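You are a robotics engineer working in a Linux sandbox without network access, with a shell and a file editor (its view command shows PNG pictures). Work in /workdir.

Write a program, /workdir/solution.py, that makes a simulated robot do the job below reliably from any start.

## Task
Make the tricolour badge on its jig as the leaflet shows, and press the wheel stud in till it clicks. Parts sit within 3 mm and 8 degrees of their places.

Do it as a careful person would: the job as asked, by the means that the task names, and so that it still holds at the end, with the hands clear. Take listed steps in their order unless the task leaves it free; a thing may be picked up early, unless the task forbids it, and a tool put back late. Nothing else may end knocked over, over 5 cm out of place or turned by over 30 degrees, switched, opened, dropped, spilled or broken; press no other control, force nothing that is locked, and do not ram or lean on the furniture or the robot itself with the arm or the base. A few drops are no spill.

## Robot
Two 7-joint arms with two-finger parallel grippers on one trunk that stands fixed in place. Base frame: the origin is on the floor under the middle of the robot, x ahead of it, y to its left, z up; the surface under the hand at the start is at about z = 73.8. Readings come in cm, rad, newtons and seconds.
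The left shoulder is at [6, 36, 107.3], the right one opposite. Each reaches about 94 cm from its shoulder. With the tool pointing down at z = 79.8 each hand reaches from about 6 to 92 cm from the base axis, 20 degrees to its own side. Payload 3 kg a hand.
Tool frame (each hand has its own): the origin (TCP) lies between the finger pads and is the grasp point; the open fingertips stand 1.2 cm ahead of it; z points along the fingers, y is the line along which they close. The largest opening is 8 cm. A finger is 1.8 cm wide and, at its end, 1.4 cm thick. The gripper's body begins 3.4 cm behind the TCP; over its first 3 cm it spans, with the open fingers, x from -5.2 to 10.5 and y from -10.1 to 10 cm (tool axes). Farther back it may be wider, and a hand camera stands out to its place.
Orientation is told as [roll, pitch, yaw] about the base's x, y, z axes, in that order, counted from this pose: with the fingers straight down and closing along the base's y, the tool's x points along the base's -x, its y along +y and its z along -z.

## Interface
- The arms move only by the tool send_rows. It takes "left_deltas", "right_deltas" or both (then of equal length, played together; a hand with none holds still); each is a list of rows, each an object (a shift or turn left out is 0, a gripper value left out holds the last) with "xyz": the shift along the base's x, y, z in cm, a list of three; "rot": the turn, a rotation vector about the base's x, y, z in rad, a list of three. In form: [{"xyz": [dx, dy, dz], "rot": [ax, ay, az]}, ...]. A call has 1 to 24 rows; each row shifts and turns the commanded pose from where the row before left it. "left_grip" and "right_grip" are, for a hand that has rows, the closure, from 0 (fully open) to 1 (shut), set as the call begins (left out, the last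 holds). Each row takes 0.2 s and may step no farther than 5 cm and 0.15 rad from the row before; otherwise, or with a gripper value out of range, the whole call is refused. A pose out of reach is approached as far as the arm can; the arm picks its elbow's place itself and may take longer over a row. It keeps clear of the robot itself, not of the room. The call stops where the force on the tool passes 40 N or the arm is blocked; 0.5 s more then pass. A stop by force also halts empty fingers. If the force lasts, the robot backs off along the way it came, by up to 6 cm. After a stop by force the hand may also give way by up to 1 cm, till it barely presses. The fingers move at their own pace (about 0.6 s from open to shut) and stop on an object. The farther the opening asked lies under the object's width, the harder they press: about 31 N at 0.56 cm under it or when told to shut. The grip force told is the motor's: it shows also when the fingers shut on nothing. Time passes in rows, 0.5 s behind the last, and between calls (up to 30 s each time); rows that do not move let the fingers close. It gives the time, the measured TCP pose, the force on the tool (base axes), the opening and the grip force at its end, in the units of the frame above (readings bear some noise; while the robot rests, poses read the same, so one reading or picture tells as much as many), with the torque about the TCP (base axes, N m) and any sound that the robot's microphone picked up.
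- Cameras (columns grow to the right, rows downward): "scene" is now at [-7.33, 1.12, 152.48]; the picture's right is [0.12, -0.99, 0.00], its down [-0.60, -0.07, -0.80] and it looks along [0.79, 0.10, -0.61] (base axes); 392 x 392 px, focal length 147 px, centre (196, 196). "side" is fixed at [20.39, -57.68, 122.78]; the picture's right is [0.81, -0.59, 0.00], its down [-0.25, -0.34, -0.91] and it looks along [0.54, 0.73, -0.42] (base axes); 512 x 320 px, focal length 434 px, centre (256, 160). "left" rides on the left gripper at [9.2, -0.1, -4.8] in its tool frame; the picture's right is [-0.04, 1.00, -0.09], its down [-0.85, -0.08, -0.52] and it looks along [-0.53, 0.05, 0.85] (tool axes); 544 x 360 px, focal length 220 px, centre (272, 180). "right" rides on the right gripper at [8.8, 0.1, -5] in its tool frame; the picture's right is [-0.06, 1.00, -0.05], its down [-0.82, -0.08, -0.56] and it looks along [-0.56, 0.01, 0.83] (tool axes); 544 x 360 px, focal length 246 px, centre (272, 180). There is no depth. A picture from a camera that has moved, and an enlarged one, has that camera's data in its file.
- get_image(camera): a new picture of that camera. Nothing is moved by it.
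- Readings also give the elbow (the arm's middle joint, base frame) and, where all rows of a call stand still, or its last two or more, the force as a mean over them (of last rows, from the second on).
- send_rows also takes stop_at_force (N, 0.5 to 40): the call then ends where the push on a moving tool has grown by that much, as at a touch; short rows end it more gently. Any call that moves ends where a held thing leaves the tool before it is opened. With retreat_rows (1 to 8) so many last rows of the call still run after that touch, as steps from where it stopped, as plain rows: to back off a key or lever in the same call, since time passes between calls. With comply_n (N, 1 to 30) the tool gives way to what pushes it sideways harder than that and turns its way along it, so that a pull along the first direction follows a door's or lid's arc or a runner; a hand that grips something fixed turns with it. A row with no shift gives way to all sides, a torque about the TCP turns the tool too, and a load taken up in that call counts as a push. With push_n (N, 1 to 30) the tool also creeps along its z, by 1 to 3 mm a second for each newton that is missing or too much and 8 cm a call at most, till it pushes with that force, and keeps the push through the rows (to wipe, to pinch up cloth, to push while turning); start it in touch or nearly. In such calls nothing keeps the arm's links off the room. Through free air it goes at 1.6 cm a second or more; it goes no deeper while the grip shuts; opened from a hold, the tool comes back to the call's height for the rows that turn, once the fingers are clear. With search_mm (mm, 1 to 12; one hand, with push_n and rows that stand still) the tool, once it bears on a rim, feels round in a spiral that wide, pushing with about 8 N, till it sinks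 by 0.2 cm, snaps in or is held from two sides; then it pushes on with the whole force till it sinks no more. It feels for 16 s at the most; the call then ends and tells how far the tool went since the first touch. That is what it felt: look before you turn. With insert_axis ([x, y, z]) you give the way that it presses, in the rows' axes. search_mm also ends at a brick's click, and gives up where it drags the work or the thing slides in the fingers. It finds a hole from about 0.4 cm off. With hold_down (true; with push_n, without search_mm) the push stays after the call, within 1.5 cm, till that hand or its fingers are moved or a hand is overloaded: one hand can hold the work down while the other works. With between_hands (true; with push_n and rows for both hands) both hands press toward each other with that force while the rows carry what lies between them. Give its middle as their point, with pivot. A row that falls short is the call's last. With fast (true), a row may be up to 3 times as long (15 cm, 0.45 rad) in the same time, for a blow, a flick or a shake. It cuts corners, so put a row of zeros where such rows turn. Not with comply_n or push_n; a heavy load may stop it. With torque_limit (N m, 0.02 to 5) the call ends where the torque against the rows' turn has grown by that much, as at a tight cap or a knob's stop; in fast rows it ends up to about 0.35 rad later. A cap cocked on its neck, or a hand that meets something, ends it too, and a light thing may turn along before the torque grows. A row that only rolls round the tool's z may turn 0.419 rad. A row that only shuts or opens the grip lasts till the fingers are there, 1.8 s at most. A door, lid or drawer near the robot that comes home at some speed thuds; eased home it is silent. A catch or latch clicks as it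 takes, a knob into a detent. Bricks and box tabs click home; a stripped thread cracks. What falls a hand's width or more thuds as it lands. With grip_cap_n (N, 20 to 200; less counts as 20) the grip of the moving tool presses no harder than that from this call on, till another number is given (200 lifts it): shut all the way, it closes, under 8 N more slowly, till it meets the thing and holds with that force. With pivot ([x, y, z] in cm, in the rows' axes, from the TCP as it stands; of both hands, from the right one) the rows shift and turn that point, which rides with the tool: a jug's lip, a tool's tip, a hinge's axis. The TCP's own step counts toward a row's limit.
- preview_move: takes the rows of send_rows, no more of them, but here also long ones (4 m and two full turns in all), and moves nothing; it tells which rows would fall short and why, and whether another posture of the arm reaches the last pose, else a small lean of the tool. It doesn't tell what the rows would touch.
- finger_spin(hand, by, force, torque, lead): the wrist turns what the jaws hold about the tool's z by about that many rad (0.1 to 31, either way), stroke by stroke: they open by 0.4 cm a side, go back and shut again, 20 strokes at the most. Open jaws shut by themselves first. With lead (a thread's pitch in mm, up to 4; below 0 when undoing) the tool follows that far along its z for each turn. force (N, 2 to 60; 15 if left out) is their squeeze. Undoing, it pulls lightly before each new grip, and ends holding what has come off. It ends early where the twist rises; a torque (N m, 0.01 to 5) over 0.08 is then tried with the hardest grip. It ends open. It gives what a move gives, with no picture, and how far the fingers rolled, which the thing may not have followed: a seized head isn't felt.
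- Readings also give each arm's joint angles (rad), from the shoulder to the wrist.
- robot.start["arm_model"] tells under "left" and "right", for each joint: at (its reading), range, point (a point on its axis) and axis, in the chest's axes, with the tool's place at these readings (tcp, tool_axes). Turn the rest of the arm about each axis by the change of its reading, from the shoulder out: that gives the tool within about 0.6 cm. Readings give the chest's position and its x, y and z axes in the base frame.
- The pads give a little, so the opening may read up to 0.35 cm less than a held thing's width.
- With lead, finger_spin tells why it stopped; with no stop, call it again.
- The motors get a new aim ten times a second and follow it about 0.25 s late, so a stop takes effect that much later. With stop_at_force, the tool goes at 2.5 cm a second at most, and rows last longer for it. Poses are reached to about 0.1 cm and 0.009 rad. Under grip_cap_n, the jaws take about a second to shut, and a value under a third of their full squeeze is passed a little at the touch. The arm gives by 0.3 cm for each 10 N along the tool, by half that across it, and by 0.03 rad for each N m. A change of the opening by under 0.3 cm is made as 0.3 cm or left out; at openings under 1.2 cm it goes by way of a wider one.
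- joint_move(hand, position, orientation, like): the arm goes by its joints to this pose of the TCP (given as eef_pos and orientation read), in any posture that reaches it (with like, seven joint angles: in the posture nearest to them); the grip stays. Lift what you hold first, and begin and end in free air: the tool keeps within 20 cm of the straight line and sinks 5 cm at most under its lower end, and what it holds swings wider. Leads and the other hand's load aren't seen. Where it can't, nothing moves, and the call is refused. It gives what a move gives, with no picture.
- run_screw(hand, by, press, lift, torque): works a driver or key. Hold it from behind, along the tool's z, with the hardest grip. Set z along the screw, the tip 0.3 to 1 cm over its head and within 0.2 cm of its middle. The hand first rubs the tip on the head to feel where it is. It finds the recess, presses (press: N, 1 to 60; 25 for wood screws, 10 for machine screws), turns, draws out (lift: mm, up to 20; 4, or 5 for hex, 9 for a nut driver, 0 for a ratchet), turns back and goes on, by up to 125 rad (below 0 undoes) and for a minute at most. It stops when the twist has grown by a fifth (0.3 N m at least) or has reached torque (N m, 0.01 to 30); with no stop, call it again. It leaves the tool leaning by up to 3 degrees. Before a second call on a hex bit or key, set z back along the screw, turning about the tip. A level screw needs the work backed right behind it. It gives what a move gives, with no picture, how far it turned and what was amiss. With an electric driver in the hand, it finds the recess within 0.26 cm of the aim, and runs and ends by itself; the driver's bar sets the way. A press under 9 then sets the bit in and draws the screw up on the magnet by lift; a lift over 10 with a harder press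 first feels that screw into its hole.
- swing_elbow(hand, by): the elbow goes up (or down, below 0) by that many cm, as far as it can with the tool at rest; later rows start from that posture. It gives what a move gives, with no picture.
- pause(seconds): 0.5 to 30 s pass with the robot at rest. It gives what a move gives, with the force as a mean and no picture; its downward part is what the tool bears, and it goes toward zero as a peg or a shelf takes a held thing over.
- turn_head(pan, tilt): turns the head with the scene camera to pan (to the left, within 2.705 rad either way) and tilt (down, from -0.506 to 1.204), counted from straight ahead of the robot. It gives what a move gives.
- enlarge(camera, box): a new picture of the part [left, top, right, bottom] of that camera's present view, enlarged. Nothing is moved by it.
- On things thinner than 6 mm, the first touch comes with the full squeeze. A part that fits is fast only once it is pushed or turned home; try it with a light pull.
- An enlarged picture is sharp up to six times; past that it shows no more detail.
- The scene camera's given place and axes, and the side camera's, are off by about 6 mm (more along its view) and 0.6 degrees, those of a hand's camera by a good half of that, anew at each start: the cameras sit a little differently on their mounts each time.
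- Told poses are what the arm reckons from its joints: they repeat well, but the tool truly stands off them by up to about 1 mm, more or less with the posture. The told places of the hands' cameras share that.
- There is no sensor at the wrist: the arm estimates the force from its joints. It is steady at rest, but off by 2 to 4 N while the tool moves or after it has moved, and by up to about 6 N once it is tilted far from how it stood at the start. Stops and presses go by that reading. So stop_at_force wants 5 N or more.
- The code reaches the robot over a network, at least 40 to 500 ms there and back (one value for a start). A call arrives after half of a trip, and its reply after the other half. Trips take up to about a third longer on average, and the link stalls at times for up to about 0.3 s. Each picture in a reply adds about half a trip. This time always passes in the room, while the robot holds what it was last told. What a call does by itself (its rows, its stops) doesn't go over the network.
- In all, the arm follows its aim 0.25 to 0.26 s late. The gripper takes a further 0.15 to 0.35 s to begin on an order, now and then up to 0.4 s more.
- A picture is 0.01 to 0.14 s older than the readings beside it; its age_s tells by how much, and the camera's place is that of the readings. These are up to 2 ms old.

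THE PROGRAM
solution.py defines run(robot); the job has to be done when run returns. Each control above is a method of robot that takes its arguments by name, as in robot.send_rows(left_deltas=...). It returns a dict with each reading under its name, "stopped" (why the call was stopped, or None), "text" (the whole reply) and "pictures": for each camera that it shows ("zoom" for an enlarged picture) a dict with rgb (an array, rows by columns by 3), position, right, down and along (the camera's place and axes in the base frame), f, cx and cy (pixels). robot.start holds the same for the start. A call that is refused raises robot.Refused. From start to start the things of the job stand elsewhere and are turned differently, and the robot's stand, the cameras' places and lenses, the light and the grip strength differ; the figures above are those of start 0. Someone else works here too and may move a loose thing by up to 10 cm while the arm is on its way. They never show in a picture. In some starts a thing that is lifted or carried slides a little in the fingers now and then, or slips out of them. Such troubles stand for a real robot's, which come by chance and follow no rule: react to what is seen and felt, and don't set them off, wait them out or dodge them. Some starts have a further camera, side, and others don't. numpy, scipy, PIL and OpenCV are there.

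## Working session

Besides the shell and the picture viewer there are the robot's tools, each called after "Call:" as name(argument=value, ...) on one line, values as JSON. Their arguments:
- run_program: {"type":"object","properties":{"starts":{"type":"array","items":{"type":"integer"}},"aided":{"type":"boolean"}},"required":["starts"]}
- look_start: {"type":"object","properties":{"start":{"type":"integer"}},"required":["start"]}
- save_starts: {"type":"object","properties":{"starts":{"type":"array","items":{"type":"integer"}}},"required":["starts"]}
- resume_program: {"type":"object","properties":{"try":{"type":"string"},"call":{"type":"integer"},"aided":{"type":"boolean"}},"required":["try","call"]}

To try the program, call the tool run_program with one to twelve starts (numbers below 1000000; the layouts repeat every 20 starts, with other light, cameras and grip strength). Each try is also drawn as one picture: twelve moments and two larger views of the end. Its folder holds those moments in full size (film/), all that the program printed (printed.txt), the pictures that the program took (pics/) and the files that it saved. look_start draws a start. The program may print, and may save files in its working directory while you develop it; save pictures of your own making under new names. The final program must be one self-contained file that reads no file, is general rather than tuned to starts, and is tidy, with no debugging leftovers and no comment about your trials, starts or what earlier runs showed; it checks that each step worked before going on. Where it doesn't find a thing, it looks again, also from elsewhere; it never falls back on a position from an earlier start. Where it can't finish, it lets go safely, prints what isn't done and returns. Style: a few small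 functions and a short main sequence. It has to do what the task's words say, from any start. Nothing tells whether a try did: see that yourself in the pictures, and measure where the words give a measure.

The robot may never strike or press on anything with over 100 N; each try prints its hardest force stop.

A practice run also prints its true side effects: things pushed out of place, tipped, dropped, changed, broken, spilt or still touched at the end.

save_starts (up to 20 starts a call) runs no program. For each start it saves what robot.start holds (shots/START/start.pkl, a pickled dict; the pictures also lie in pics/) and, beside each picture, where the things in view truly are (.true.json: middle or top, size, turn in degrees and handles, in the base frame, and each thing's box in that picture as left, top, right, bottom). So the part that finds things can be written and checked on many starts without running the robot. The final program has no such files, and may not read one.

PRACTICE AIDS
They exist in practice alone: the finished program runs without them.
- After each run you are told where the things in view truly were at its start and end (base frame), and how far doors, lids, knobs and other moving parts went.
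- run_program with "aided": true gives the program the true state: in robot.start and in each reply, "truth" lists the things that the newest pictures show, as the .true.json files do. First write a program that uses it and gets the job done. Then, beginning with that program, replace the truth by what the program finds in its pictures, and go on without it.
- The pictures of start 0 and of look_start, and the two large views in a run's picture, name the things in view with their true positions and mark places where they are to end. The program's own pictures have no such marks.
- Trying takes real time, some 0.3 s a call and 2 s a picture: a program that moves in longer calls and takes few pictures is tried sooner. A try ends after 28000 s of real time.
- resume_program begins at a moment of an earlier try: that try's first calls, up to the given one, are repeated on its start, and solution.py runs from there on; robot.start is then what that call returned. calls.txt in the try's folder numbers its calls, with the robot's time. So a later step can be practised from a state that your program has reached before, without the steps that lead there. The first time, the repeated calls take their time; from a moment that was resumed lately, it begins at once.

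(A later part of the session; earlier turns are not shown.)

View /tmp/m.png

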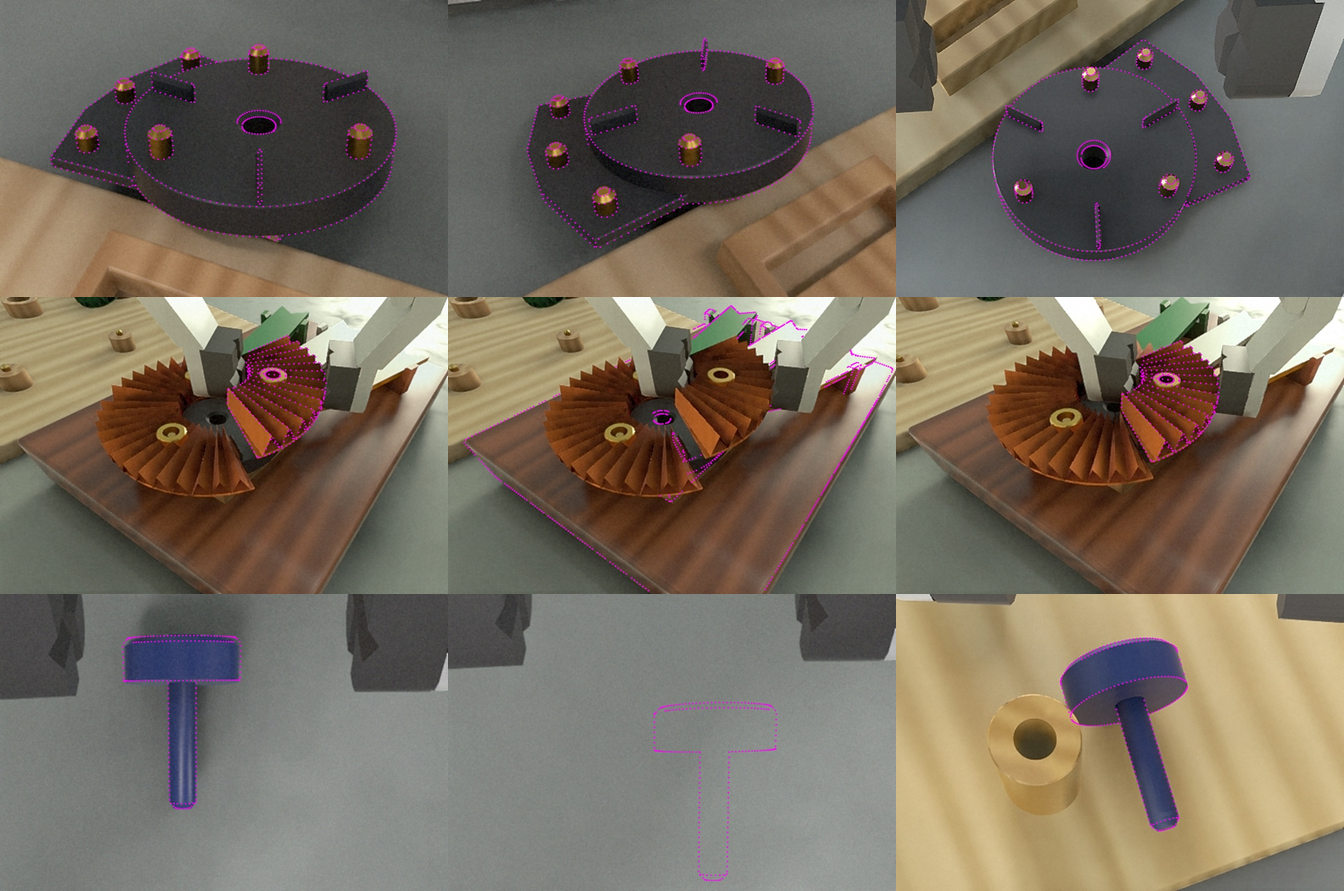

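```bash
cd /workdir; cat build.sh; wc -l src/*; cat src/d_arm.py src/e_bench.py
```

```text
#!/bin/sh
# usage: build.sh [dev [drop]]
cd /workdir; cat src/*.py > solution.py
if [ "$1" = dev ]; then (echo; cat dev/draw.py dev/debug.py) >> solution.py; fi
if [ "$2" = drop ]; then cat dev/drop.py >> solution.py; fi
python -c "import solution"
  169 src/a_geometry.py
  227 src/b_shapes.py
  283 src/c_vision.py
  195 src/d_arm.py
  225 src/e_bench.py
  393 src/f_job.py
 1492 total
# ---------------------------------------------------------------- room to move


class Setback(Exception):
    """A step didn't work; it may be tried again."""


class Relief:
    """The height of the table and of what stands on it, from (shape, pose) pairs."""
    CORNER, CELL, SIZE = np.array([15.0, -80.0]), 0.1, np.array([1100, 1600])

    def __init__(self, table, bodies):
        triangles = np.concatenate([apply(frame, shape.triangles) for shape, frame in bodies])
        self.heights = paint(np.full(self.SIZE[::-1], table, np.float32),
                             (triangles[..., :2] - self.CORNER) / self.CELL, triangles[..., 2].max(1))

    def under(self, points):
        columns, rows = np.clip(np.rint((points[:, :2] - self.CORNER) / self.CELL).astype(int), 0, self.SIZE - 1).T
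        return self.heights[rows, columns]

    def clearance(self, frame, points):
        """How far the points, given in that frame, stay above it."""
        points = apply(frame, points)
        return (points[:, 2] - self.under(points)).min()


def lattice(step, *spans):
    """Points on the faces of a box."""
    points = np.stack(np.meshgrid(*(np.linspace(a, b, 2 + int((b - a) / step)) for a, b in spans)), -1).reshape(-1, 3)
    return points[(points[:, :, None] == np.array(spans)).any((1, 2))]


HAND_BODY = np.concatenate([lattice(0.9, *spans) for spans in (
    ((-1.8, 1.8), (-10.3, 10.3), (-5, -3.2)), ((-2.6, 2.6), (-10.5, 10.5), (-7, -5)),
    ((-3.4, 3.4), (-10.5, 10.5), (-10, -7)), ((-5.4, -2.5), (-2.3, 2.3), (-9, -3.6)),
    ((3.4, 8), (-0.8, 0.8), (-9, -6)), ((8, 10.9), (-2.2, 2.2), (-7, -4.1)),
    ((8, 12.8), (-2.2, 2.2), (-9, -6)), ((-5.5, 5.5), (-5.5, 5.5), (-26, -10.5)))])


@lru_cache(None)
def hand_points(gap, margin=0.0):
    """Points on the hand in the tool frame, with a margin round the fingers."""
    finger = np.concatenate([lattice(0.25, (-x - margin, x + margin), (y0, y1 + margin), z) for x, y0, y1, z in (
        (0.66, 0, 1.44, (1.1, 1.2)), (0.9, 0, 1.44, (-0.6, 0.9)), (1.0, 0.8, 1.9, (-1.6, -1.0)), (1.05, 1.3, 2.55, (-3, -1.9)))])
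    finger[:, 1] += gap / 2
    return np.concatenate([finger, finger * [1, -1, 1], HAND_BODY])


# ---------------------------------------------------------------- arms


class Arm:
    """One arm with its gripper and its camera. Its load is the part in its fingers, at held in the tool frame."""

    def __init__(self, robot, name):
        self.robot, self.name, self.reading = robot, name, robot.start
        model = robot.start["arm_model"][name]
        self.shoulder = np.add(robot.start["chest position"], model["point"][0])
        self.mid_roll = np.mean(model["range"][6])
        self.home = pose((44, 1.1 * self.shoulder[1], self.shoulder[2])) @ DOWN
        self.lens = robot.start["pictures"][name]
        self.mount = inverse(self.tool) @ camera_pose(self.lens)
        self.correction = np.eye(4)
        self.load, self.held = None, None

    @property
    def tool(self):
        turn = Rotation.from_euler("xyz", self.reading[self.name + "_orientation"])
        return pose(self.reading[self.name + "_eef_pos"], turn.as_rotvec()) @ DOWN

    @property
    def gap(self):
        return self.reading[self.name + "_finger_gap"]

    @property
    def push(self):
        return self.reading[self.name + "_ft_force"][2]

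    def carrying_to(self, frame):
        """The tool pose that brings the load to that pose."""
        return frame @ inverse(self.held)

    def easy_yaw(self, frame):
        return np.arctan2(*(frame[:2, 3] - self.shoulder[:2])[::-1]) - self.mid_roll

    def coordinates(self, frame):
        """A tool pose as position, lean and yaw, the yaw counted within the wrist's range."""
        x, y, z = frame[:3, 2]
        lean = unit(np.array([y, -x, 0])) * np.arctan2(np.hypot(x, y), -z)
        upright = turned(*-lean) @ frame @ DOWN
        yaw = self.easy_yaw(frame) + wrap(np.arctan2(upright[1, 0], upright[0, 0]) - self.easy_yaw(frame))
        return np.r_[frame[:3, 3], lean[:2], yaw]

    def strain(self, frame):
        """How awkward a tool pose is; infinite where it is out of reach."""
        to_wrist = frame[:3, 3] - 20.7 * frame[:3, 2] - self.shoulder
        along = to_wrist @ frame[:3, 2]
        stretch = np.hypot(along, np.sqrt(to_wrist @ to_wrist - along ** 2) - 8.8)
        roll = abs(self.coordinates(frame)[5] - self.easy_yaw(frame))
        return max(stretch - 67, 0) / 4 + (roll / 2.7) ** 4 if stretch < 71.3 and roll < 2.8 else np.inf

    def path(self, start, goal, shift, turn):
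        """Poses from start to goal, at most shift cm and turn rad apart."""
        a, b = self.coordinates(start), self.coordinates(goal)
        count = 1 + int(max(np.linalg.norm((b - a)[:3]) / shift, (np.linalg.norm((b - a)[3:5]) + abs(b - a)[5]) / turn))
        return [pose(c[:3], (*c[3:5], 0)) @ turned(z=c[5]) @ DOWN for c in np.linspace(a, b, count + 1)]

    def rows(self, goals, shift, turn):
        """Rows through the goals, with a row at rest at each corner."""
        poses = [p for start, goal in zip([self.tool, *goals], goals) for p in self.path(start, goal, shift, turn)]
        steps = [step_between(a, b) for a, b in zip(poses, poses[1:])]
        return [{"xyz": step[:3].tolist(), "rot": step[3:].tolist()} for step in steps]

    def reaches(self, *goals):
        try:
            reply = self.robot.preview_move(**{self.name + "_deltas": self.rows(goals, 60, 1.4)})
        except self.robot.Refused:
            return False
        return "fall short" not in reply["text"]

    def command(self, control, **arguments):
        """Runs a control that moves the arm, and returns why it was stopped, if it was."""
        try:
            self.reading = control(**arguments)
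        except self.robot.Refused as refusal:
            raise Setback(refusal) from None
        return self.reading["stopped"]

    def send(self, rows, **options):
        return self.command(self.robot.send_rows, **{self.name + "_deltas": rows}, **options)

    def move(self, *goals, shift=3.0):
        rows = self.rows(goals, shift, 0.14)
        for first in range(0, len(rows), 24):
            if self.send(rows[first:first + 24]):
                raise Setback(self.reading["stopped"])

    def settle(self, goal):
        """Makes up for what a move has missed."""
        for _ in range(3):
            if distance(self.tool, goal) > 0.15:
                self.move(goal, shift=0.15)

    def feel(self, goal, shift, force=8):
        """Moves slowly to the goal, or till the tool meets that force; tells whether it got there."""
        return not self.send(self.rows([goal], shift, 0.14)[:24], stop_at_force=force)

    def touch(self, goal):
        """Goes to the goal or till it rests on something; the last of the way very slowly, since that may be hard."""
        back = unit((self.tool - goal)[:3, 3])
        if self.feel(pose(0.7 * back) @ goal, 0.2):
            free = self.push
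            for left in (0.45, 0.2, 0):
                if self.push - free < 5:
                    self.move(pose(left * back) @ goal, shift=0.07)

    def creep(self, goal, height):
        """Feels its way down to the goal from that height, in stages that each make up for the last one's miss."""
        return all(self.feel(raised(goal, z), 0.12) for z in np.linspace(height, 0, 2 + int(height / 0.3)))

    def park(self, height):
        """Goes home by way of that height, and brings the elbow back upright."""
        self.move(raised(self.tool, max(height - self.tool[2, 3], 0)), self.home, shift=4.5)
        if abs(self.reading[self.name + "_elbow"][1] - self.shoulder[1]) > 10:
            self.command(self.robot.joint_move, hand=self.name, position=self.home[:3, 3].tolist(), orientation=[0, 0, 0],
                         like=[0, -0.5, 0, 2.6, 0, 1.1, 0])

    def set_gap(self, gap):
        self.send([{}], grip_cap_n=20, **{self.name + "_grip": float(np.clip(1 - gap / 8, 0, 1))})

    def look(self, points, margin, blockers=()):
        """A view enlarged to the points and margin cm round them."""
        whole = View(self.lens, inverse(camera_pose(self.lens)) @ self.tool @ self.mount @ self.correction)
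        pixels = np.clip(whole.project(points), 0, whole.size)
        share = (np.ptp(pixels, axis=0) + 2 * margin * whole.scale(points.mean(0))) / whole.size
        size = whole.size * np.clip(share.max(), 1 / 6, 1)
        corner = np.clip((pixels.min(0) + pixels.max(0) - size) / 2, 0, whole.size - size)
        reply = self.robot.enlarge(camera=self.name, box=[int(round(v)) for v in (*corner, *(corner + size))])
        return View(reply["pictures"]["zoom"], self.correction, [(fingers_shape(self.gap), self.tool), *blockers])

    def calibrate(self):
        """Finds where the camera really sits, from how it sees the open fingers."""
        self.set_gap(8)
        fingers = fingers_shape(self.gap)
        for yaw in (0, 0.5, -0.5):
            self.move(self.home @ turned(z=yaw), shift=4.5)
            view = self.look(apply(self.tool, fingers.vertices[fingers.vertices[:, 2] > -1]), 1.5)
            view.blockers = []
            seen, score = best_pose(fingers, [self.tool @ shifted(0.5 * k, 0, -0.3 * k) for k in range(-4, 5)], view, 1.5, 0.3, UNTURNED)
            if score > CONFIRMED:
                self.correction = inverse(view.camera) @ self.tool @ inverse(seen) @ view.camera
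                return
        raise Setback(f"the {self.name} camera doesn't show its fingers")


# ---------------------------------------------------------------- what stands where


def standing(things, but=None):
    """(shape, pose) pairs of the things whose pose is known."""
    return [(thing.shape, thing.pose) for thing in things if thing is not but and thing.pose is not None]


class Bench:
    """The two arms, and what is known about the things on the table. Joined parts keep their offset from their seat."""

    def __init__(self, robot):
        self.arms = [Arm(robot, name) for name in ("left", "right")]
        self.table = 73.8
        facing = headings(3, -90, 90)
        self.jig = Thing("jig", jig_shape(), "walnut", facing)
        self.boards = [Thing("rosette board", rosette_board_shape(), "wood", facing, level=1.5),
                       Thing("tail board", tail_board_shape(), "wood", facing, level=0.9)]
        self.layers = badge_layers(self.jig)
        self.parts = list(itertools.chain(*self.layers))
        self.back, self.stud = self.parts[0], self.parts[-1]
        self.scenery, self.joined = [], {}

    def loose_parts(self):
        return [part for part in self.parts if part not in self.joined]

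    def relief(self, but=None):
        return Relief(self.table, self.scenery + standing([self.jig, *self.boards, *self.loose_parts()], but))

    def seats(self, part):
        seats = [part.support.pose @ seat for seat in part.seats]
        if part.rest is None:
            return seats
        x, y, _ = apply(inverse(seats[0]) @ self.jig.pose, part.rest)
        return [seats[0] @ turned(z=np.arctan(y / x))]

    def free_seats(self, part):
        taken = [other.pose for other in self.joined if other.name == part.name]
        return [seat for seat in self.seats(part) if all(part.apart(seat, frame) > 2 for frame in taken)]

    def nearest_seat(self, part):
        return min(self.free_seats(part), key=lambda seat: part.apart(seat, part.pose))

    def is_taken(self, thing, frame):
        """Whether a look-alike of the thing is known to be at that pose."""
        if thing not in self.parts:
            middle = frame @ pose(thing.shape.middle)
            return any(other.spans(middle) for other in (self.jig, *self.boards) if other is not thing)
        twins = standing([part for part in self.parts if part.name == thing.name], thing)
        return any(thing.apart(frame, twin) < 1 for _, twin in twins)

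    def note(self, thing, frame):
        """Keeps a pose that was seen, if any, and tells whether there was one. What lies on the thing moves along."""
        if frame is None or self.is_taken(thing, frame):
            return False
        if thing in self.boards:
            frame[2, 3] = self.table
            for part in self.loose_parts():
                if thing.spans(part.pose):
                    part.pose = frame @ inverse(thing.pose) @ part.pose
        elif thing in self.joined:
            self.joined[thing] = inverse(self.seats(thing)[0]) @ frame
        elif thing is self.stud:
            x, y, _ = (-UP if thing.pose is None or abs(frame[2, 2]) < 0.7 else thing.pose[:3, 0]) @ frame[:3, :3]
            frame = frame @ turned(z=np.arctan2(y, x))
        thing.pose = frame
        for part, offset in self.joined.items():
            part.pose = self.seats(part)[0] @ offset
        return True

    def level_table(self):
        """Takes the table's height from the jig's."""
        self.table = self.jig.pose[2, 3] - JIG_HEIGHT
        for _, frame in standing(self.boards):
            frame[2, 3] = self.table

    def set_joined(self, part, joined):
        """A joined part counts as a piece of the jig. Pleated parts keep some play, so they only cover it."""
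        if joined:
            self.joined[part] = inverse(self.seats(part)[0]) @ part.pose
        else:
            self.joined.pop(part, None)
        solids, covers = jig_shape().solids, []
        for piece in self.joined:
            offset = inverse(self.jig.pose) @ piece.pose
            (covers if piece.pleated else solids).extend(apply(offset, solid) for solid in piece.shape.solids)
        self.jig.shape = Shape(solids, covers=covers)

    def play(self, part):
        """The shift from the badge's axis to the hole in the part's host."""
        return shifted(*(part.host.pose - part.support.pose)[:2, 3]) if part.host else np.eye(4)


def travel(bench, arm, goal):
    """Takes the hand and its load to the goal, over all that stands between."""
    give_way(bench, arm)
    part = arm.load
    relief, points = bench.relief(part), hand_points(round(arm.gap, 1), 1.0)
    if part:
        load = apply(arm.held, part.shape.points[::5])
        points = np.concatenate([points, load + unit(load - load.mean(0)) * [1, 1, 0]])
    start = arm.tool
    needed = max(p[2, 3] - relief.clearance(p, points) for p in arm.path(start, goal, 0.7, 0.06))
    top = max(needed + (1.2 if part else 3.0), min(start[2, 3], goal[2, 3]))
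    corners = [raised(end, top - end[2, 3]) for end in (start, goal) if top > end[2, 3] + 0.2]
    arm.move(*corners, goal, shift=2.5 if part else 4.0)


def give_way(bench, busy=None):
    """Parks every arm but the busy one."""
    for arm in bench.arms:
        if arm is not busy and distance(arm.tool, arm.home) > 3:
            arm.park(bench.table + 16)


def handier(bench, goal):
    return min(bench.arms, key=lambda arm: min(arm.strain(goal), 9) + distance(arm.tool, goal) / 30)


def look_out(bench, focus, yaw=0.0):
    """A wide view of a place on the table, and the arm that takes it."""
    place = pose((*focus[:2], bench.table), (0, 0, yaw))
    goal = place @ shifted(-9, 0, 26) @ DOWN
    arm = min(bench.arms, key=lambda arm: distance(arm.home, goal))
    give_way(bench, arm)
    arm.move(raised(arm.tool, max(bench.table + 16 - arm.tool[2, 3], 0)), goal, shift=4.5)
    return arm, arm.look(apply(place, level(arc(24, np.arange(8) * 45 * DEG), 0)), 0, bench.scenery)


def grounded(bench, part, frame, view):
    """Shifts a fit along the line of sight so that the part rests on what is under it; None for one in mid-air."""
    shape, relief = part.shape, bench.relief(part)
    points, middle = apply(frame, shape.points), apply(frame, shape.middle)
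    floor, nearer = relief.under(points), (view.eye - middle) / (view.eye - middle)[2]
    if (points[:, 2] - floor).min() > 2.5:
        return None
    sunk = floor[0] + shape.middle[2] - middle[2]
    flat_bottom = shape.vertices[:, 2].min() > -0.01
    if flat_bottom and frame[2, 2] > ABOUT_LEVEL and np.ptp(floor) < 0.05 and -0.6 < sunk < 1.2:
        return fit_pose(shape, pose(sunk * nearer) @ levelled(shape, frame), view, slack=SLIDING)[0]
    sunk = Relief(bench.table, standing([bench.jig, *bench.boards])).under(points).min() - points[:, 2].min()
    return pose(np.clip(sunk - 0.1, 0, 1) * nearer) @ frame


def measure(bench, arm, thing, guess, radius, tumbled=()):
    """Looks closely for a thing within that radius of a guess, and tells whether it is there."""
    view = arm.look(apply(guess, thing.shape.vertices), radius, standing(bench.parts if thing in bench.boards else []))
    frame = follow(thing.shape, guess, view, radius, thing.attitudes, *tumbled, slack=thing.slack)
    if frame is None or not has_its_hue(thing, frame, view):
        return False
    return bench.note(thing, grounded(bench, thing, frame, view) if thing in bench.parts else frame)


def candidates(bench, wide, thing, least):
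    """Rough poses where a wide view is at least that much like the thing."""
    rivals = bench.parts if thing in bench.parts else [bench.jig, *bench.boards]
    return propose(thing, wide, standing(rivals, thing), bench.table, least)


def find(bench, thing):
    """Looks for a thing where it was, then from more and more places."""
    centre = np.array([66.0, 1.0]) if bench.jig.pose is None else bench.jig.middle()[:2]
    places = [centre + step for step in ((0, 0), (0, 20), (0, -20), (-16, 0), (-8, 36), (-8, -36))]
    if thing.pose is not None:
        places.insert(0, thing.middle()[:2])
    for yaw, focus in itertools.product((0, 0.6), places):
        arm, wide = look_out(bench, focus, -yaw * np.sign(focus[1]))
        if focus is places[0] and thing.pose is not None and measure(bench, arm, thing, thing.pose, 3, thing.tumbled):
            return
        near = [guess for guess in candidates(bench, wide, thing, FAINT / 3)
                if np.linalg.norm(apply(guess, thing.shape.middle)[:2] - focus) < 22]
        if any(measure(bench, arm, thing, guess, 1.8, thing.tumbled) for guess in near[:3]):
            return
    raise Setback(f"the {thing.name} is nowhere to be seen")


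def leaflet_in(wide, bench):
    """The leaning leaflet as an obstacle. Its foot is the line behind the jig where much white begins."""
    places, rgb, sight = from_above(wide, [], bench.table + 0.3)
    white = places[likeness(rgb, "white") * sight > 0.5]

    def band(line, near, far):
        x, y, _ = apply(inverse(line), white).T
        return y[(near < x) & (x < far) & (abs(y) < 40)]

    hub = shifted(*bench.jig.pose[:2, 3], bench.table)
    lines = [hub @ turn @ shifted(x) for turn in headings(1, -20, 21) for x in np.arange(5, 26, MAP_CELL)]
    foot = max(lines, key=lambda line: len(band(line, 0, 1)) - len(band(line, -2, 0)))
    if len(band(foot, 0, 1)) * MAP_CELL ** 2 < 12:
        return []
    slabs = [box(0.53 * z - 0.2, 19.3, -21.5, 21.5, z, z + 0.5) for z in np.arange(0, 26.5, 0.5)]
    return [(Shape(slabs, 9), foot @ shifted(y=np.median(band(foot, 0, 1))))]


def trays_in(wide, bench):
    """Large blue patches as obstacles."""
    places, rgb, sight = from_above(wide, [], bench.table)
    patches = cv2.findContours((likeness(rgb, "teal") * sight > 0.5).astype(np.uint8), cv2.RETR_EXTERNAL, cv2.CHAIN_APPROX_SIMPLE)[0]
    hulls = [cv2.convexHull(patch)[:, 0] for patch in patches if cv2.contourArea(patch) * MAP_CELL ** 2 > 50]
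    return [(Shape([prism(places[hull[:, 1], hull[:, 0], :2], 0, 7.5)], 9), shifted(z=bench.table)) for hull in hulls]


def survey(bench):
    """Calibrates the cameras, then finds the jig and what lies on either side of it."""
    for arm in bench.arms:
        arm.calibrate()
    find(bench, bench.jig)
    bench.level_table()
    arm, wide = look_out(bench, bench.jig.pose[:2, 3] + [3, 0])
    bench.scenery += leaflet_in(wide, bench)
    for side in (-19, 19):
        arm, wide = look_out(bench, bench.jig.middle() + [0, side, 0])
        bench.scenery += trays_in(wide, bench)
        beyond = Shape([box(-30, 40, *sorted((0.2 * side, -4 * side)), -2, -1.9)], 9)
        wide = wide.behind([(beyond, pose(bench.jig.middle()))])
        for thing in bench.boards + bench.parts:
            for guess in itertools.islice(candidates(bench, wide, thing, 1.1 * FAINT), 3 * (thing.pose is None)):
                if measure(bench, arm, thing, guess, 1.8):
                    break
    for thing in bench.boards + bench.parts:
        if thing.pose is None:
            with suppress(Setback):
                find(bench, thing)
```

```bash
cd /workdir; cat src/f_job.py
```

```text
# ---------------------------------------------------------------- planning

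SPARE = 1.0  # by how much the fingers are opened wider than a part
ENTRY = 0.85  # how far above its goal a part touches nothing yet
Plan = namedtuple("Plan", "cost arm grip goal")


def crowding(relief, part, start, grip):
    """How tight it is round the fingers at a grip; infinite if the hand would meet something."""
    tool = raised(start @ grip.frame, part.bite + np.clip(-relief.clearance(start, part.shape.vertices), 0, 0.25))
    tight = [relief.clearance(tool, hand_points(grip.width + SPARE, margin)) < 0 for margin in (0.1, 0.4, 0.8)]
    return np.inf if tight[0] else 2.0 * tight[1] + 0.5 * tight[2]


def plans(bench, relief, part, start, goals, grips, count):
    """The easiest ways, that many at most, to take a part from its start to one of the goals."""
    picks = [(grip.cost + arm.strain(start @ grip.frame) + part.times_tried(start @ grip.frame), arm, grip)
             for grip in grips for arm in bench.arms]
    found = []
    for cost, arm, grip in sorted(picks, key=cost_of):
        if cost >= (found[-1].cost if len(found) == count else np.inf):
            break
        cost += crowding(relief, part, start, grip)
        yaw, places = arm.coordinates(start @ grip.frame)[5], [goal @ grip.frame for goal in goals if cost < np.inf]
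        costs = [cost + arm.strain(place) + 0.2 * abs(arm.coordinates(place)[5] - yaw) + 0.6 * part.times_tried(place) for place in places]
        for k in np.argsort(costs):
            if costs[k] < np.inf and relief.clearance(places[k], hand_points(grip.width + 0.3)) > -0.03:
                found = sorted(found + [Plan(costs[k], arm, grip, goals[k])], key=cost_of)[:count]
                break
    return found


def cost_of(option):
    return option[0]


def seating_plans(bench, relief, part, start, count):
    goals = [seat @ part.release for seat in bench.free_seats(part)]
    return plans(bench, relief, part, start, goals, [grip for grip in part.grips if grip.fine], count)


def resting_places(bench, relief, part, attitude):
    """Poses in that attitude, turned every way, just above a bare place."""
    spot, lying = free_spot(bench, relief), attitude @ pose(-part.shape.middle)
    lift = 0.1 + part.bite - apply(lying, part.shape.vertices)[:, 2].min()
    return [spot @ turn @ raised(lying, lift) for turn in headings(30)]


def detour_plans(bench, relief, part):
    """Ways to lay the part down where it can be taken afresh and brought to its seat."""
    rests = resting_places(bench, relief, part, part.attitudes[0])
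    onward = [(plan.cost, rest) for rest in rests for plan in seating_plans(bench, relief, part, rest, 1)]
    rests = [rest for _, rest in sorted(onward, key=cost_of)]
    for goals in (rests[:4], rests[4:]):
        yield from plans(bench, relief, part, part.pose, goals, part.grips, 10)


def overturning_plans(bench, relief, part):
    """Ways to let a part that lies on its face go from a level hand, tipped well past its edge; else to bring it into the open."""
    spot = raised(free_spot(bench, relief), 6.2)
    tools = [spot @ turn @ DOWN @ turned(y=90 * DEG) for turn in headings(30)]
    options = [plans(bench, relief, part, part.pose, [tool @ inverse(grip.frame) for tool in tools], [grip], 1)
               for grip in part.back_grips if (tools[0] @ inverse(grip.frame))[2, 2] > 0.3]
    yield from sorted(itertools.chain(*options), key=lambda plan: plan.cost - 12 * plan.goal[2, 2])[:20]
    yield from plans(bench, relief, part, part.pose, resting_places(bench, relief, part, OVERTURNED), part.back_grips, 10)


def first_reachable(bench, part, options):
    for plan in options:
        give_way(bench, plan.arm)
        pick, place = part.pose @ plan.grip.frame, plan.goal @ plan.grip.frame
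        if plan.arm.reaches(raised(pick, 7), pick, raised(place, 5), place):
            part.tried += [pick, place]
            return plan
    return None


def free_spot(bench, relief):
    """A bare place on the table in front of the jig."""
    ground = lattice(0.5, (-7, 7), (-7, 7), (0, 0.1))
    spots = [pose((bench.jig.middle()[0] - x, y, bench.table)) for x in (20, 24) for y in (0, -8, 8, -16, 16, -24, 24)]
    return max(spots, key=lambda spot: min(relief.clearance(spot, ground), -0.1))


# ---------------------------------------------------------------- handling


def pick(bench, part, plan):
    """Looks at the part from close by and grips it, if the plan still suits how it lies."""
    arm, grip, planned = plan.arm, plan.grip, part.pose
    travel(bench, arm, raised(planned @ grip.frame, 5))
    arm.set_gap(grip.width + SPARE)
    if not measure(bench, arm, part, planned, 1.0) or distance(planned, part.pose) > 1:
        raise Setback("it isn't where it was")
    tool = part.pose @ grip.frame
    if arm.strain(tool) + crowding(bench.relief(part), part, part.pose, grip) == np.inf:
        return False
    upward = unit(UP - tool[2, 1] * tool[:3, 1])
    arm.move(pose(3 * upward) @ tool, shift=1.5)
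    arm.touch(tool)
    if distance(arm.tool, tool) > 0.3 + part.bite:
        raise Setback("the fingers met something")
    arm.set_gap(0)
    if abs(arm.gap - grip.width) > (0.45 if grip.fine else 0.5 * grip.width):
        raise Setback("the fingers didn't get it")
    arm.load, arm.held = part, inverse(arm.tool) @ part.pose
    arm.move(pose(1.5 * upward) @ arm.tool, shift=0.6)
    return True


def look_at_jig(bench, arm, part):
    hub = apply(bench.jig.pose, box(-5.5, 4.5, -4.5, 4.5, 0, 2).reshape(-1, 3))
    return arm.look(np.r_[hub, apply(part.pose, part.shape.vertices)], 0.5)


def check_jig(bench, arm, view, part):
    """Measures the jig behind the part, and the part's host. A camera that looks nearly level goes by the host alone."""
    jig, host, view = bench.jig, part.host, view.behind(standing([part]))
    hole = host and follow(host.shape, host.pose, view, 0.6, host.outlines, slack=NEARLY_LEVEL, lying=False)
    if hole is not None and view.camera[2, 2] > -0.4:
        seen = pose((hole - host.pose)[:3, 3]) @ jig.pose
    else:
        seen = follow(jig.shape, jig.pose, view, 1.0, jig.attitudes, slack=NEARLY_LEVEL, lying=False)
    if seen is None:
        whole = arm.look(apply(jig.pose, jig.shape.vertices), 1, standing([part]))
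        seen = follow(jig.shape, jig.pose, whole, 1.0, jig.attitudes, slack=NEARLY_LEVEL, lying=False)
    if not bench.note(jig, seen):
        raise Setback("the jig isn't where it was")
    if host:
        bench.note(host, hole)


def check_back(bench, view):
    """Notes a turn of the back within the play of its slot, as long as enough of it shows."""
    if bench.back in bench.joined and sum(part.pleated for part in bench.joined) < 2:
        view = view.behind(standing(bench.parts, bench.back))
        frame, score = fit_pose(bench.back.shape, bench.back.pose, view, np.geomspace(0.3, 0.04, 9), SLIDING)
        if score > FOUND and abs(step_between(bench.back.pose, frame)[5]) > 1.7 * DEG:
            bench.note(bench.back, frame)
            bench.set_joined(bench.back, True)


def check_hold(bench, arm):
    """Measures how the load sits in the fingers and, in the same picture, where the jig is."""
    part = arm.load
    part.pose = arm.tool @ arm.held
    view = look_at_jig(bench, arm, part)
    swung = [arm.tool @ turned(y=a * DEG) @ arm.held @ turn for a in range(-40, 41, 4) for turn in headings(4, -8, 9)]
    seen = follow(part.shape, part.pose, view.behind(standing([part.host] if part.host else [])), 1.0,
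                  [pose(-frame[:3, 3]) @ frame for frame in swung], lying=False)
    if not bench.note(part, seen):
        raise Setback("it doesn't show in the fingers")
    arm.held = inverse(arm.tool) @ part.pose
    if view.eye[2] > bench.seats(part)[0][2, 3] + 4:
        check_jig(bench, arm, view, part)


def line_up(bench, arm, goal):
    """Brings the load above its goal, which is given in the jig's frame. Returns the tool's pose for that goal."""
    def tool_at(height):
        return arm.carrying_to(raised(bench.play(arm.load) @ bench.jig.pose @ goal, height))

    for _ in range(5):
        arm.move(raised(arm.tool, max(tool_at(ENTRY)[2, 3] - arm.tool[2, 3], 0)), tool_at(ENTRY + 1.2), tool_at(ENTRY + 0.3), shift=1.0)
        arm.settle(tool_at(ENTRY + 0.3))
        check_hold(bench, arm)
        if arm.load.apart(arm.load.pose, tool_at(ENTRY + 0.3) @ arm.held) < 0.3:
            return tool_at(0)
    raise Setback("it keeps shifting")


def insert(bench, arm, release):
    """Lowers the load onto its pin or into its hole, trying a little beside it if it stays on the rim.

    Once it is in its host, it draws that to the badge's axis.
    """
    part, tool = arm.load, arm.carrying_to(raised(release, arm.load.onward))
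    travel(bench, arm, raised(tool, max(2.5, 5.5 + bench.seats(part)[0][2, 3] - (tool @ arm.mount)[2, 3])))
    goal = inverse(bench.jig.pose) @ raised(release, part.onward)
    check_hold(bench, arm)
    for offset in 0.12 * np.array([(0, 0), (-1, 0), (1, 0), (0, 1), (0, -1), (-2, 0), (2, 0)]):
        tool = line_up(bench, arm, pose(offset @ unit((goal @ inverse(arm.held))[:3, :2].T * [1, 1, 0])) @ goal)
        arm.creep(tool, ENTRY)
        check_hold(bench, arm)
        miss = apply(part.pose - bench.jig.pose @ goal, part.anchor)
        if miss[2] < 0.24 and np.hypot(*miss[:2]) < 0.8:
            if part.host:
                arm.creep(raised(inverse(bench.play(part)) @ tool, -part.onward), part.onward)
            return
    raise Setback("it doesn't go in")


def lay_down(bench, arm, goal):
    travel(bench, arm, raised(arm.carrying_to(goal), 2))
    arm.touch(arm.carrying_to(goal))


def let_go(arm):
    if arm.load:
        arm.load.pose, arm.load = arm.tool @ arm.held, None
    arm.set_gap(arm.gap + 0.6)
    arm.move(raised(arm.tool, 1.2), raised(arm.tool, 5), shift=0.8)


def sighting(bench, part, side):
    """Looks at a part on the jig from one side.

    Returns how well that view tells each direction, the anchor's miss weighted by that, and the turn off the seat.
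    """
    viewpoint = bench.jig.pose @ shifted(-4, side, 8.5) @ DOWN
    arm = handier(bench, viewpoint)
    travel(bench, arm, viewpoint)
    view = look_at_jig(bench, arm, part)
    fits = (follow(part.shape, guess, view, 1.0, part.attitudes) for guess in (bench.nearest_seat(part), part.pose))
    if not any(bench.note(part, frame) for frame in fits):
        raise Setback("it isn't where it was put")
    check_jig(bench, arm, view, part)
    check_back(bench, view)
    bench.level_table()
    seat = bench.nearest_seat(part)
    ray = unit(apply(seat, part.anchor) - view.eye)
    trust = np.eye(3) - 0.98 * np.outer(ray, ray)
    return trust, trust @ apply(part.pose - seat, part.anchor), step_between(seat, part.pose)[3:]


def on_seat(bench, part):
    """Looks from two sides whether the part lies on a seat; the stud may still stand proud of it by its catch."""
    if distance(part.pose, bench.nearest_seat(part)) > 2:
        return False
    trusts, misses, turns = zip(*(sighting(bench, part, side) for side in (-5, 5)))
    miss, turn = np.linalg.solve(sum(trusts), sum(misses)), np.mean(turns, 0)
    swing = np.linalg.norm(np.cross(turn, part.shape.middle - part.anchor))
    if max(np.hypot(*miss[:2]), miss[2], swing) > (0.37 if part is bench.stud else 0.27) or max(abs(turn)) > 7 * DEG:
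        return False
    has_play = part.host or any(other.host is part for other in bench.parts)
    settled = pose(part.anchor, turns[1] * UP) @ pose(np.negative(part.anchor))
    part.pose = shifted(*miss[:2] * bool(has_play)) @ bench.nearest_seat(part) @ settled
    return True


def fingertip_poses(bench, point, leans):
    """Arms and tool poses that set the shut fingertips on a point, the easiest first."""
    options = [(grip.cost + arm.strain(grip.frame), arm, grip.frame)
               for heading in range(0, 180, 15) for grip in pinches(point, heading, 0, leans=leans) for arm in bench.arms]
    return [(arm, tool) for cost, arm, tool in sorted(options, key=cost_of) if cost < np.inf]


def way_out(relief, part, open_place):
    """A short slide where the part has most room, by preference toward the open place."""
    middle = part.middle()
    core = middle + 0.7 * (apply(part.pose, part.shape.points) - middle)
    least = min(relief.clearance(np.eye(4), core), 0) - 0.3

    def room(way):
        return next((k - 0.5 for k in range(1, 12) if relief.clearance(pose(k * way), core) < least), 11)

    inward = unit(open_place - middle)
    best = max(level(arc(1, np.arange(0, 360, 5) * DEG), 0), key=lambda way: room(way) * (2 + way @ inward))
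    return best * min(room(best), 4)


def drag(bench, part):
    """Slides a part out of a tight place under the fingertips."""
    relief, own = bench.relief(part), Relief(0, standing([part]))
    slide = pose(way_out(relief, part, free_spot(bench, relief)[:3, 3]))
    fingertips = lattice(0.1, (-0.6, 0.6), (-0.6, 0.6), (0, 0))
    points = part.middle() + sorted(np.unique(lattice(0.5, (-4, 4), (-4, 4), (0, 0)), axis=0), key=np.linalg.norm)
    for point in points[own.under(points) > 0]:
        for arm, tool in fingertip_poses(bench, point - UP * own.clearance(pose(point), fingertips), LEANS):
            if any(relief.clearance(p, hand_points(0)) < -0.1 for p in arm.path(tool, slide @ tool, 1, 1)):
                continue
            give_way(bench, arm)
            if arm.reaches(raised(tool, 7), tool, slide @ tool):
                travel(bench, arm, raised(tool, 5))
                arm.set_gap(0)
                arm.touch(tool)
                arm.send([{}] * 8, push_n=5)
                arm.send(arm.rows([slide @ arm.tool], 0.5, 0.14), push_n=5, stop_at_force=14)
                part.pose = pose((arm.tool - tool)[:3, 3]) @ part.pose
                arm.move(raised(arm.tool, 5))
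                return
    raise Setback("no hand can get at it")


def move_part(bench, part):
    """Takes a part to its seat, or else to where that can be done from."""
    relief = bench.relief(part)
    direct = first_reachable(bench, part, seating_plans(bench, relief, part, part.pose, 10))
    indirect = itertools.chain(detour_plans(bench, relief, part), overturning_plans(bench, relief, part))
    plan = direct or first_reachable(bench, part, indirect)
    if not plan:
        drag(bench, part)
    elif pick(bench, part, plan):
        (insert if direct else lay_down)(bench, plan.arm, plan.goal)
        let_go(plan.arm)
    if not direct:
        find(bench, part)


def free_hands(bench):
    """Lays down what is still held, and takes the hands off the work."""
    for arm in bench.arms:
        if arm.load:
            arm.set_gap(0)
        if arm.load and arm.gap > 0.2:
            relief = bench.relief(arm.load)
            goal = free_spot(bench, relief) @ DOWN @ arm.held
            lay_down(bench, arm, raised(goal, 0.3 - relief.clearance(goal, arm.load.shape.vertices)))
        if arm.load or arm.tool[2, 3] < bench.table + 12:
            let_go(arm)


def press(bench):
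    """Presses the stud with the shut fingertips, harder and harder. Tells whether it clicked."""
    relief = bench.relief(bench.stud)
    arm, tool = max(fingertip_poses(bench, apply(bench.stud.pose, (0, 0, 0.8)), LEANS[:3]),
                    key=lambda option: (relief.clearance(option[1], hand_points(0)) > 0.5, option[1][2, 2] < -0.999))
    travel(bench, arm, raised(tool, 3))
    arm.set_gap(0)
    arm.move(raised(tool, 0.3), shift=1.0)
    free, heard = arm.push, ""
    for _ in range(20):
        clicked = "snap" in heard or "click" in heard
        if clicked or arm.push - free > 32:
            break
        arm.move(raised(arm.tool, -0.2), shift=0.1)
        heard = arm.reading["text"].partition("heard")[2]
    arm.move(raised(arm.tool, 4), shift=0.6)
    return clicked


def look_afresh(bench, part):
    """Frees the hands, then finds the jig, the boards near the part, and the part."""
    free_hands(bench)
    find(bench, bench.jig)
    for board in bench.boards:
        if board.spans(part.pose, margin=12):
            with suppress(Setback):
                find(bench, board)
    find(bench, part)


def install(bench, part):
    """Gets the part onto its seat, and the stud home as well. Tells whether it was there already."""
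    lost, blind = part.pose is None, 0
    for attempt in range(20):
        try:
            if lost:
                look_afresh(bench, part)
                lost = False
            if not on_seat(bench, part):
                move_part(bench, part)
            elif part is not bench.stud or press(bench):
                return attempt == 0
        except Setback as setback:
            print(f"{part.name}: {setback}")
            blind, lost = blind + lost, True
            if blind == 3:
                break
    raise Setback(f"the {part.name} isn't in its place")


def build_layer(bench, layer):
    """Installs parts that lie side by side, going round till each has been seen in place since the last was handled."""
    sound = 0
    for part in 5 * layer:
        bench.set_joined(part, False)
        sound = sound + 1 if install(bench, part) else 1
        bench.set_joined(part, True)
        if sound == len(layer):
            return
    raise Setback(f"the {layer[0].name} and its neighbours don't stay in their places")


def withdraw(bench):
    for _ in range(3):
        with suppress(Setback):
            free_hands(bench)
            give_way(bench)
            return
    print("Not done: the hands aren't back home.")


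def run(robot):
    bench = Bench(robot)
    try:
        survey(bench)
        for layer in bench.layers:
            build_layer(bench, layer)
        print("The badge is made and its stud has clicked in.")
    except Setback as setback:
        print(f"Not done: {setback}.")
    withdraw(bench)
```

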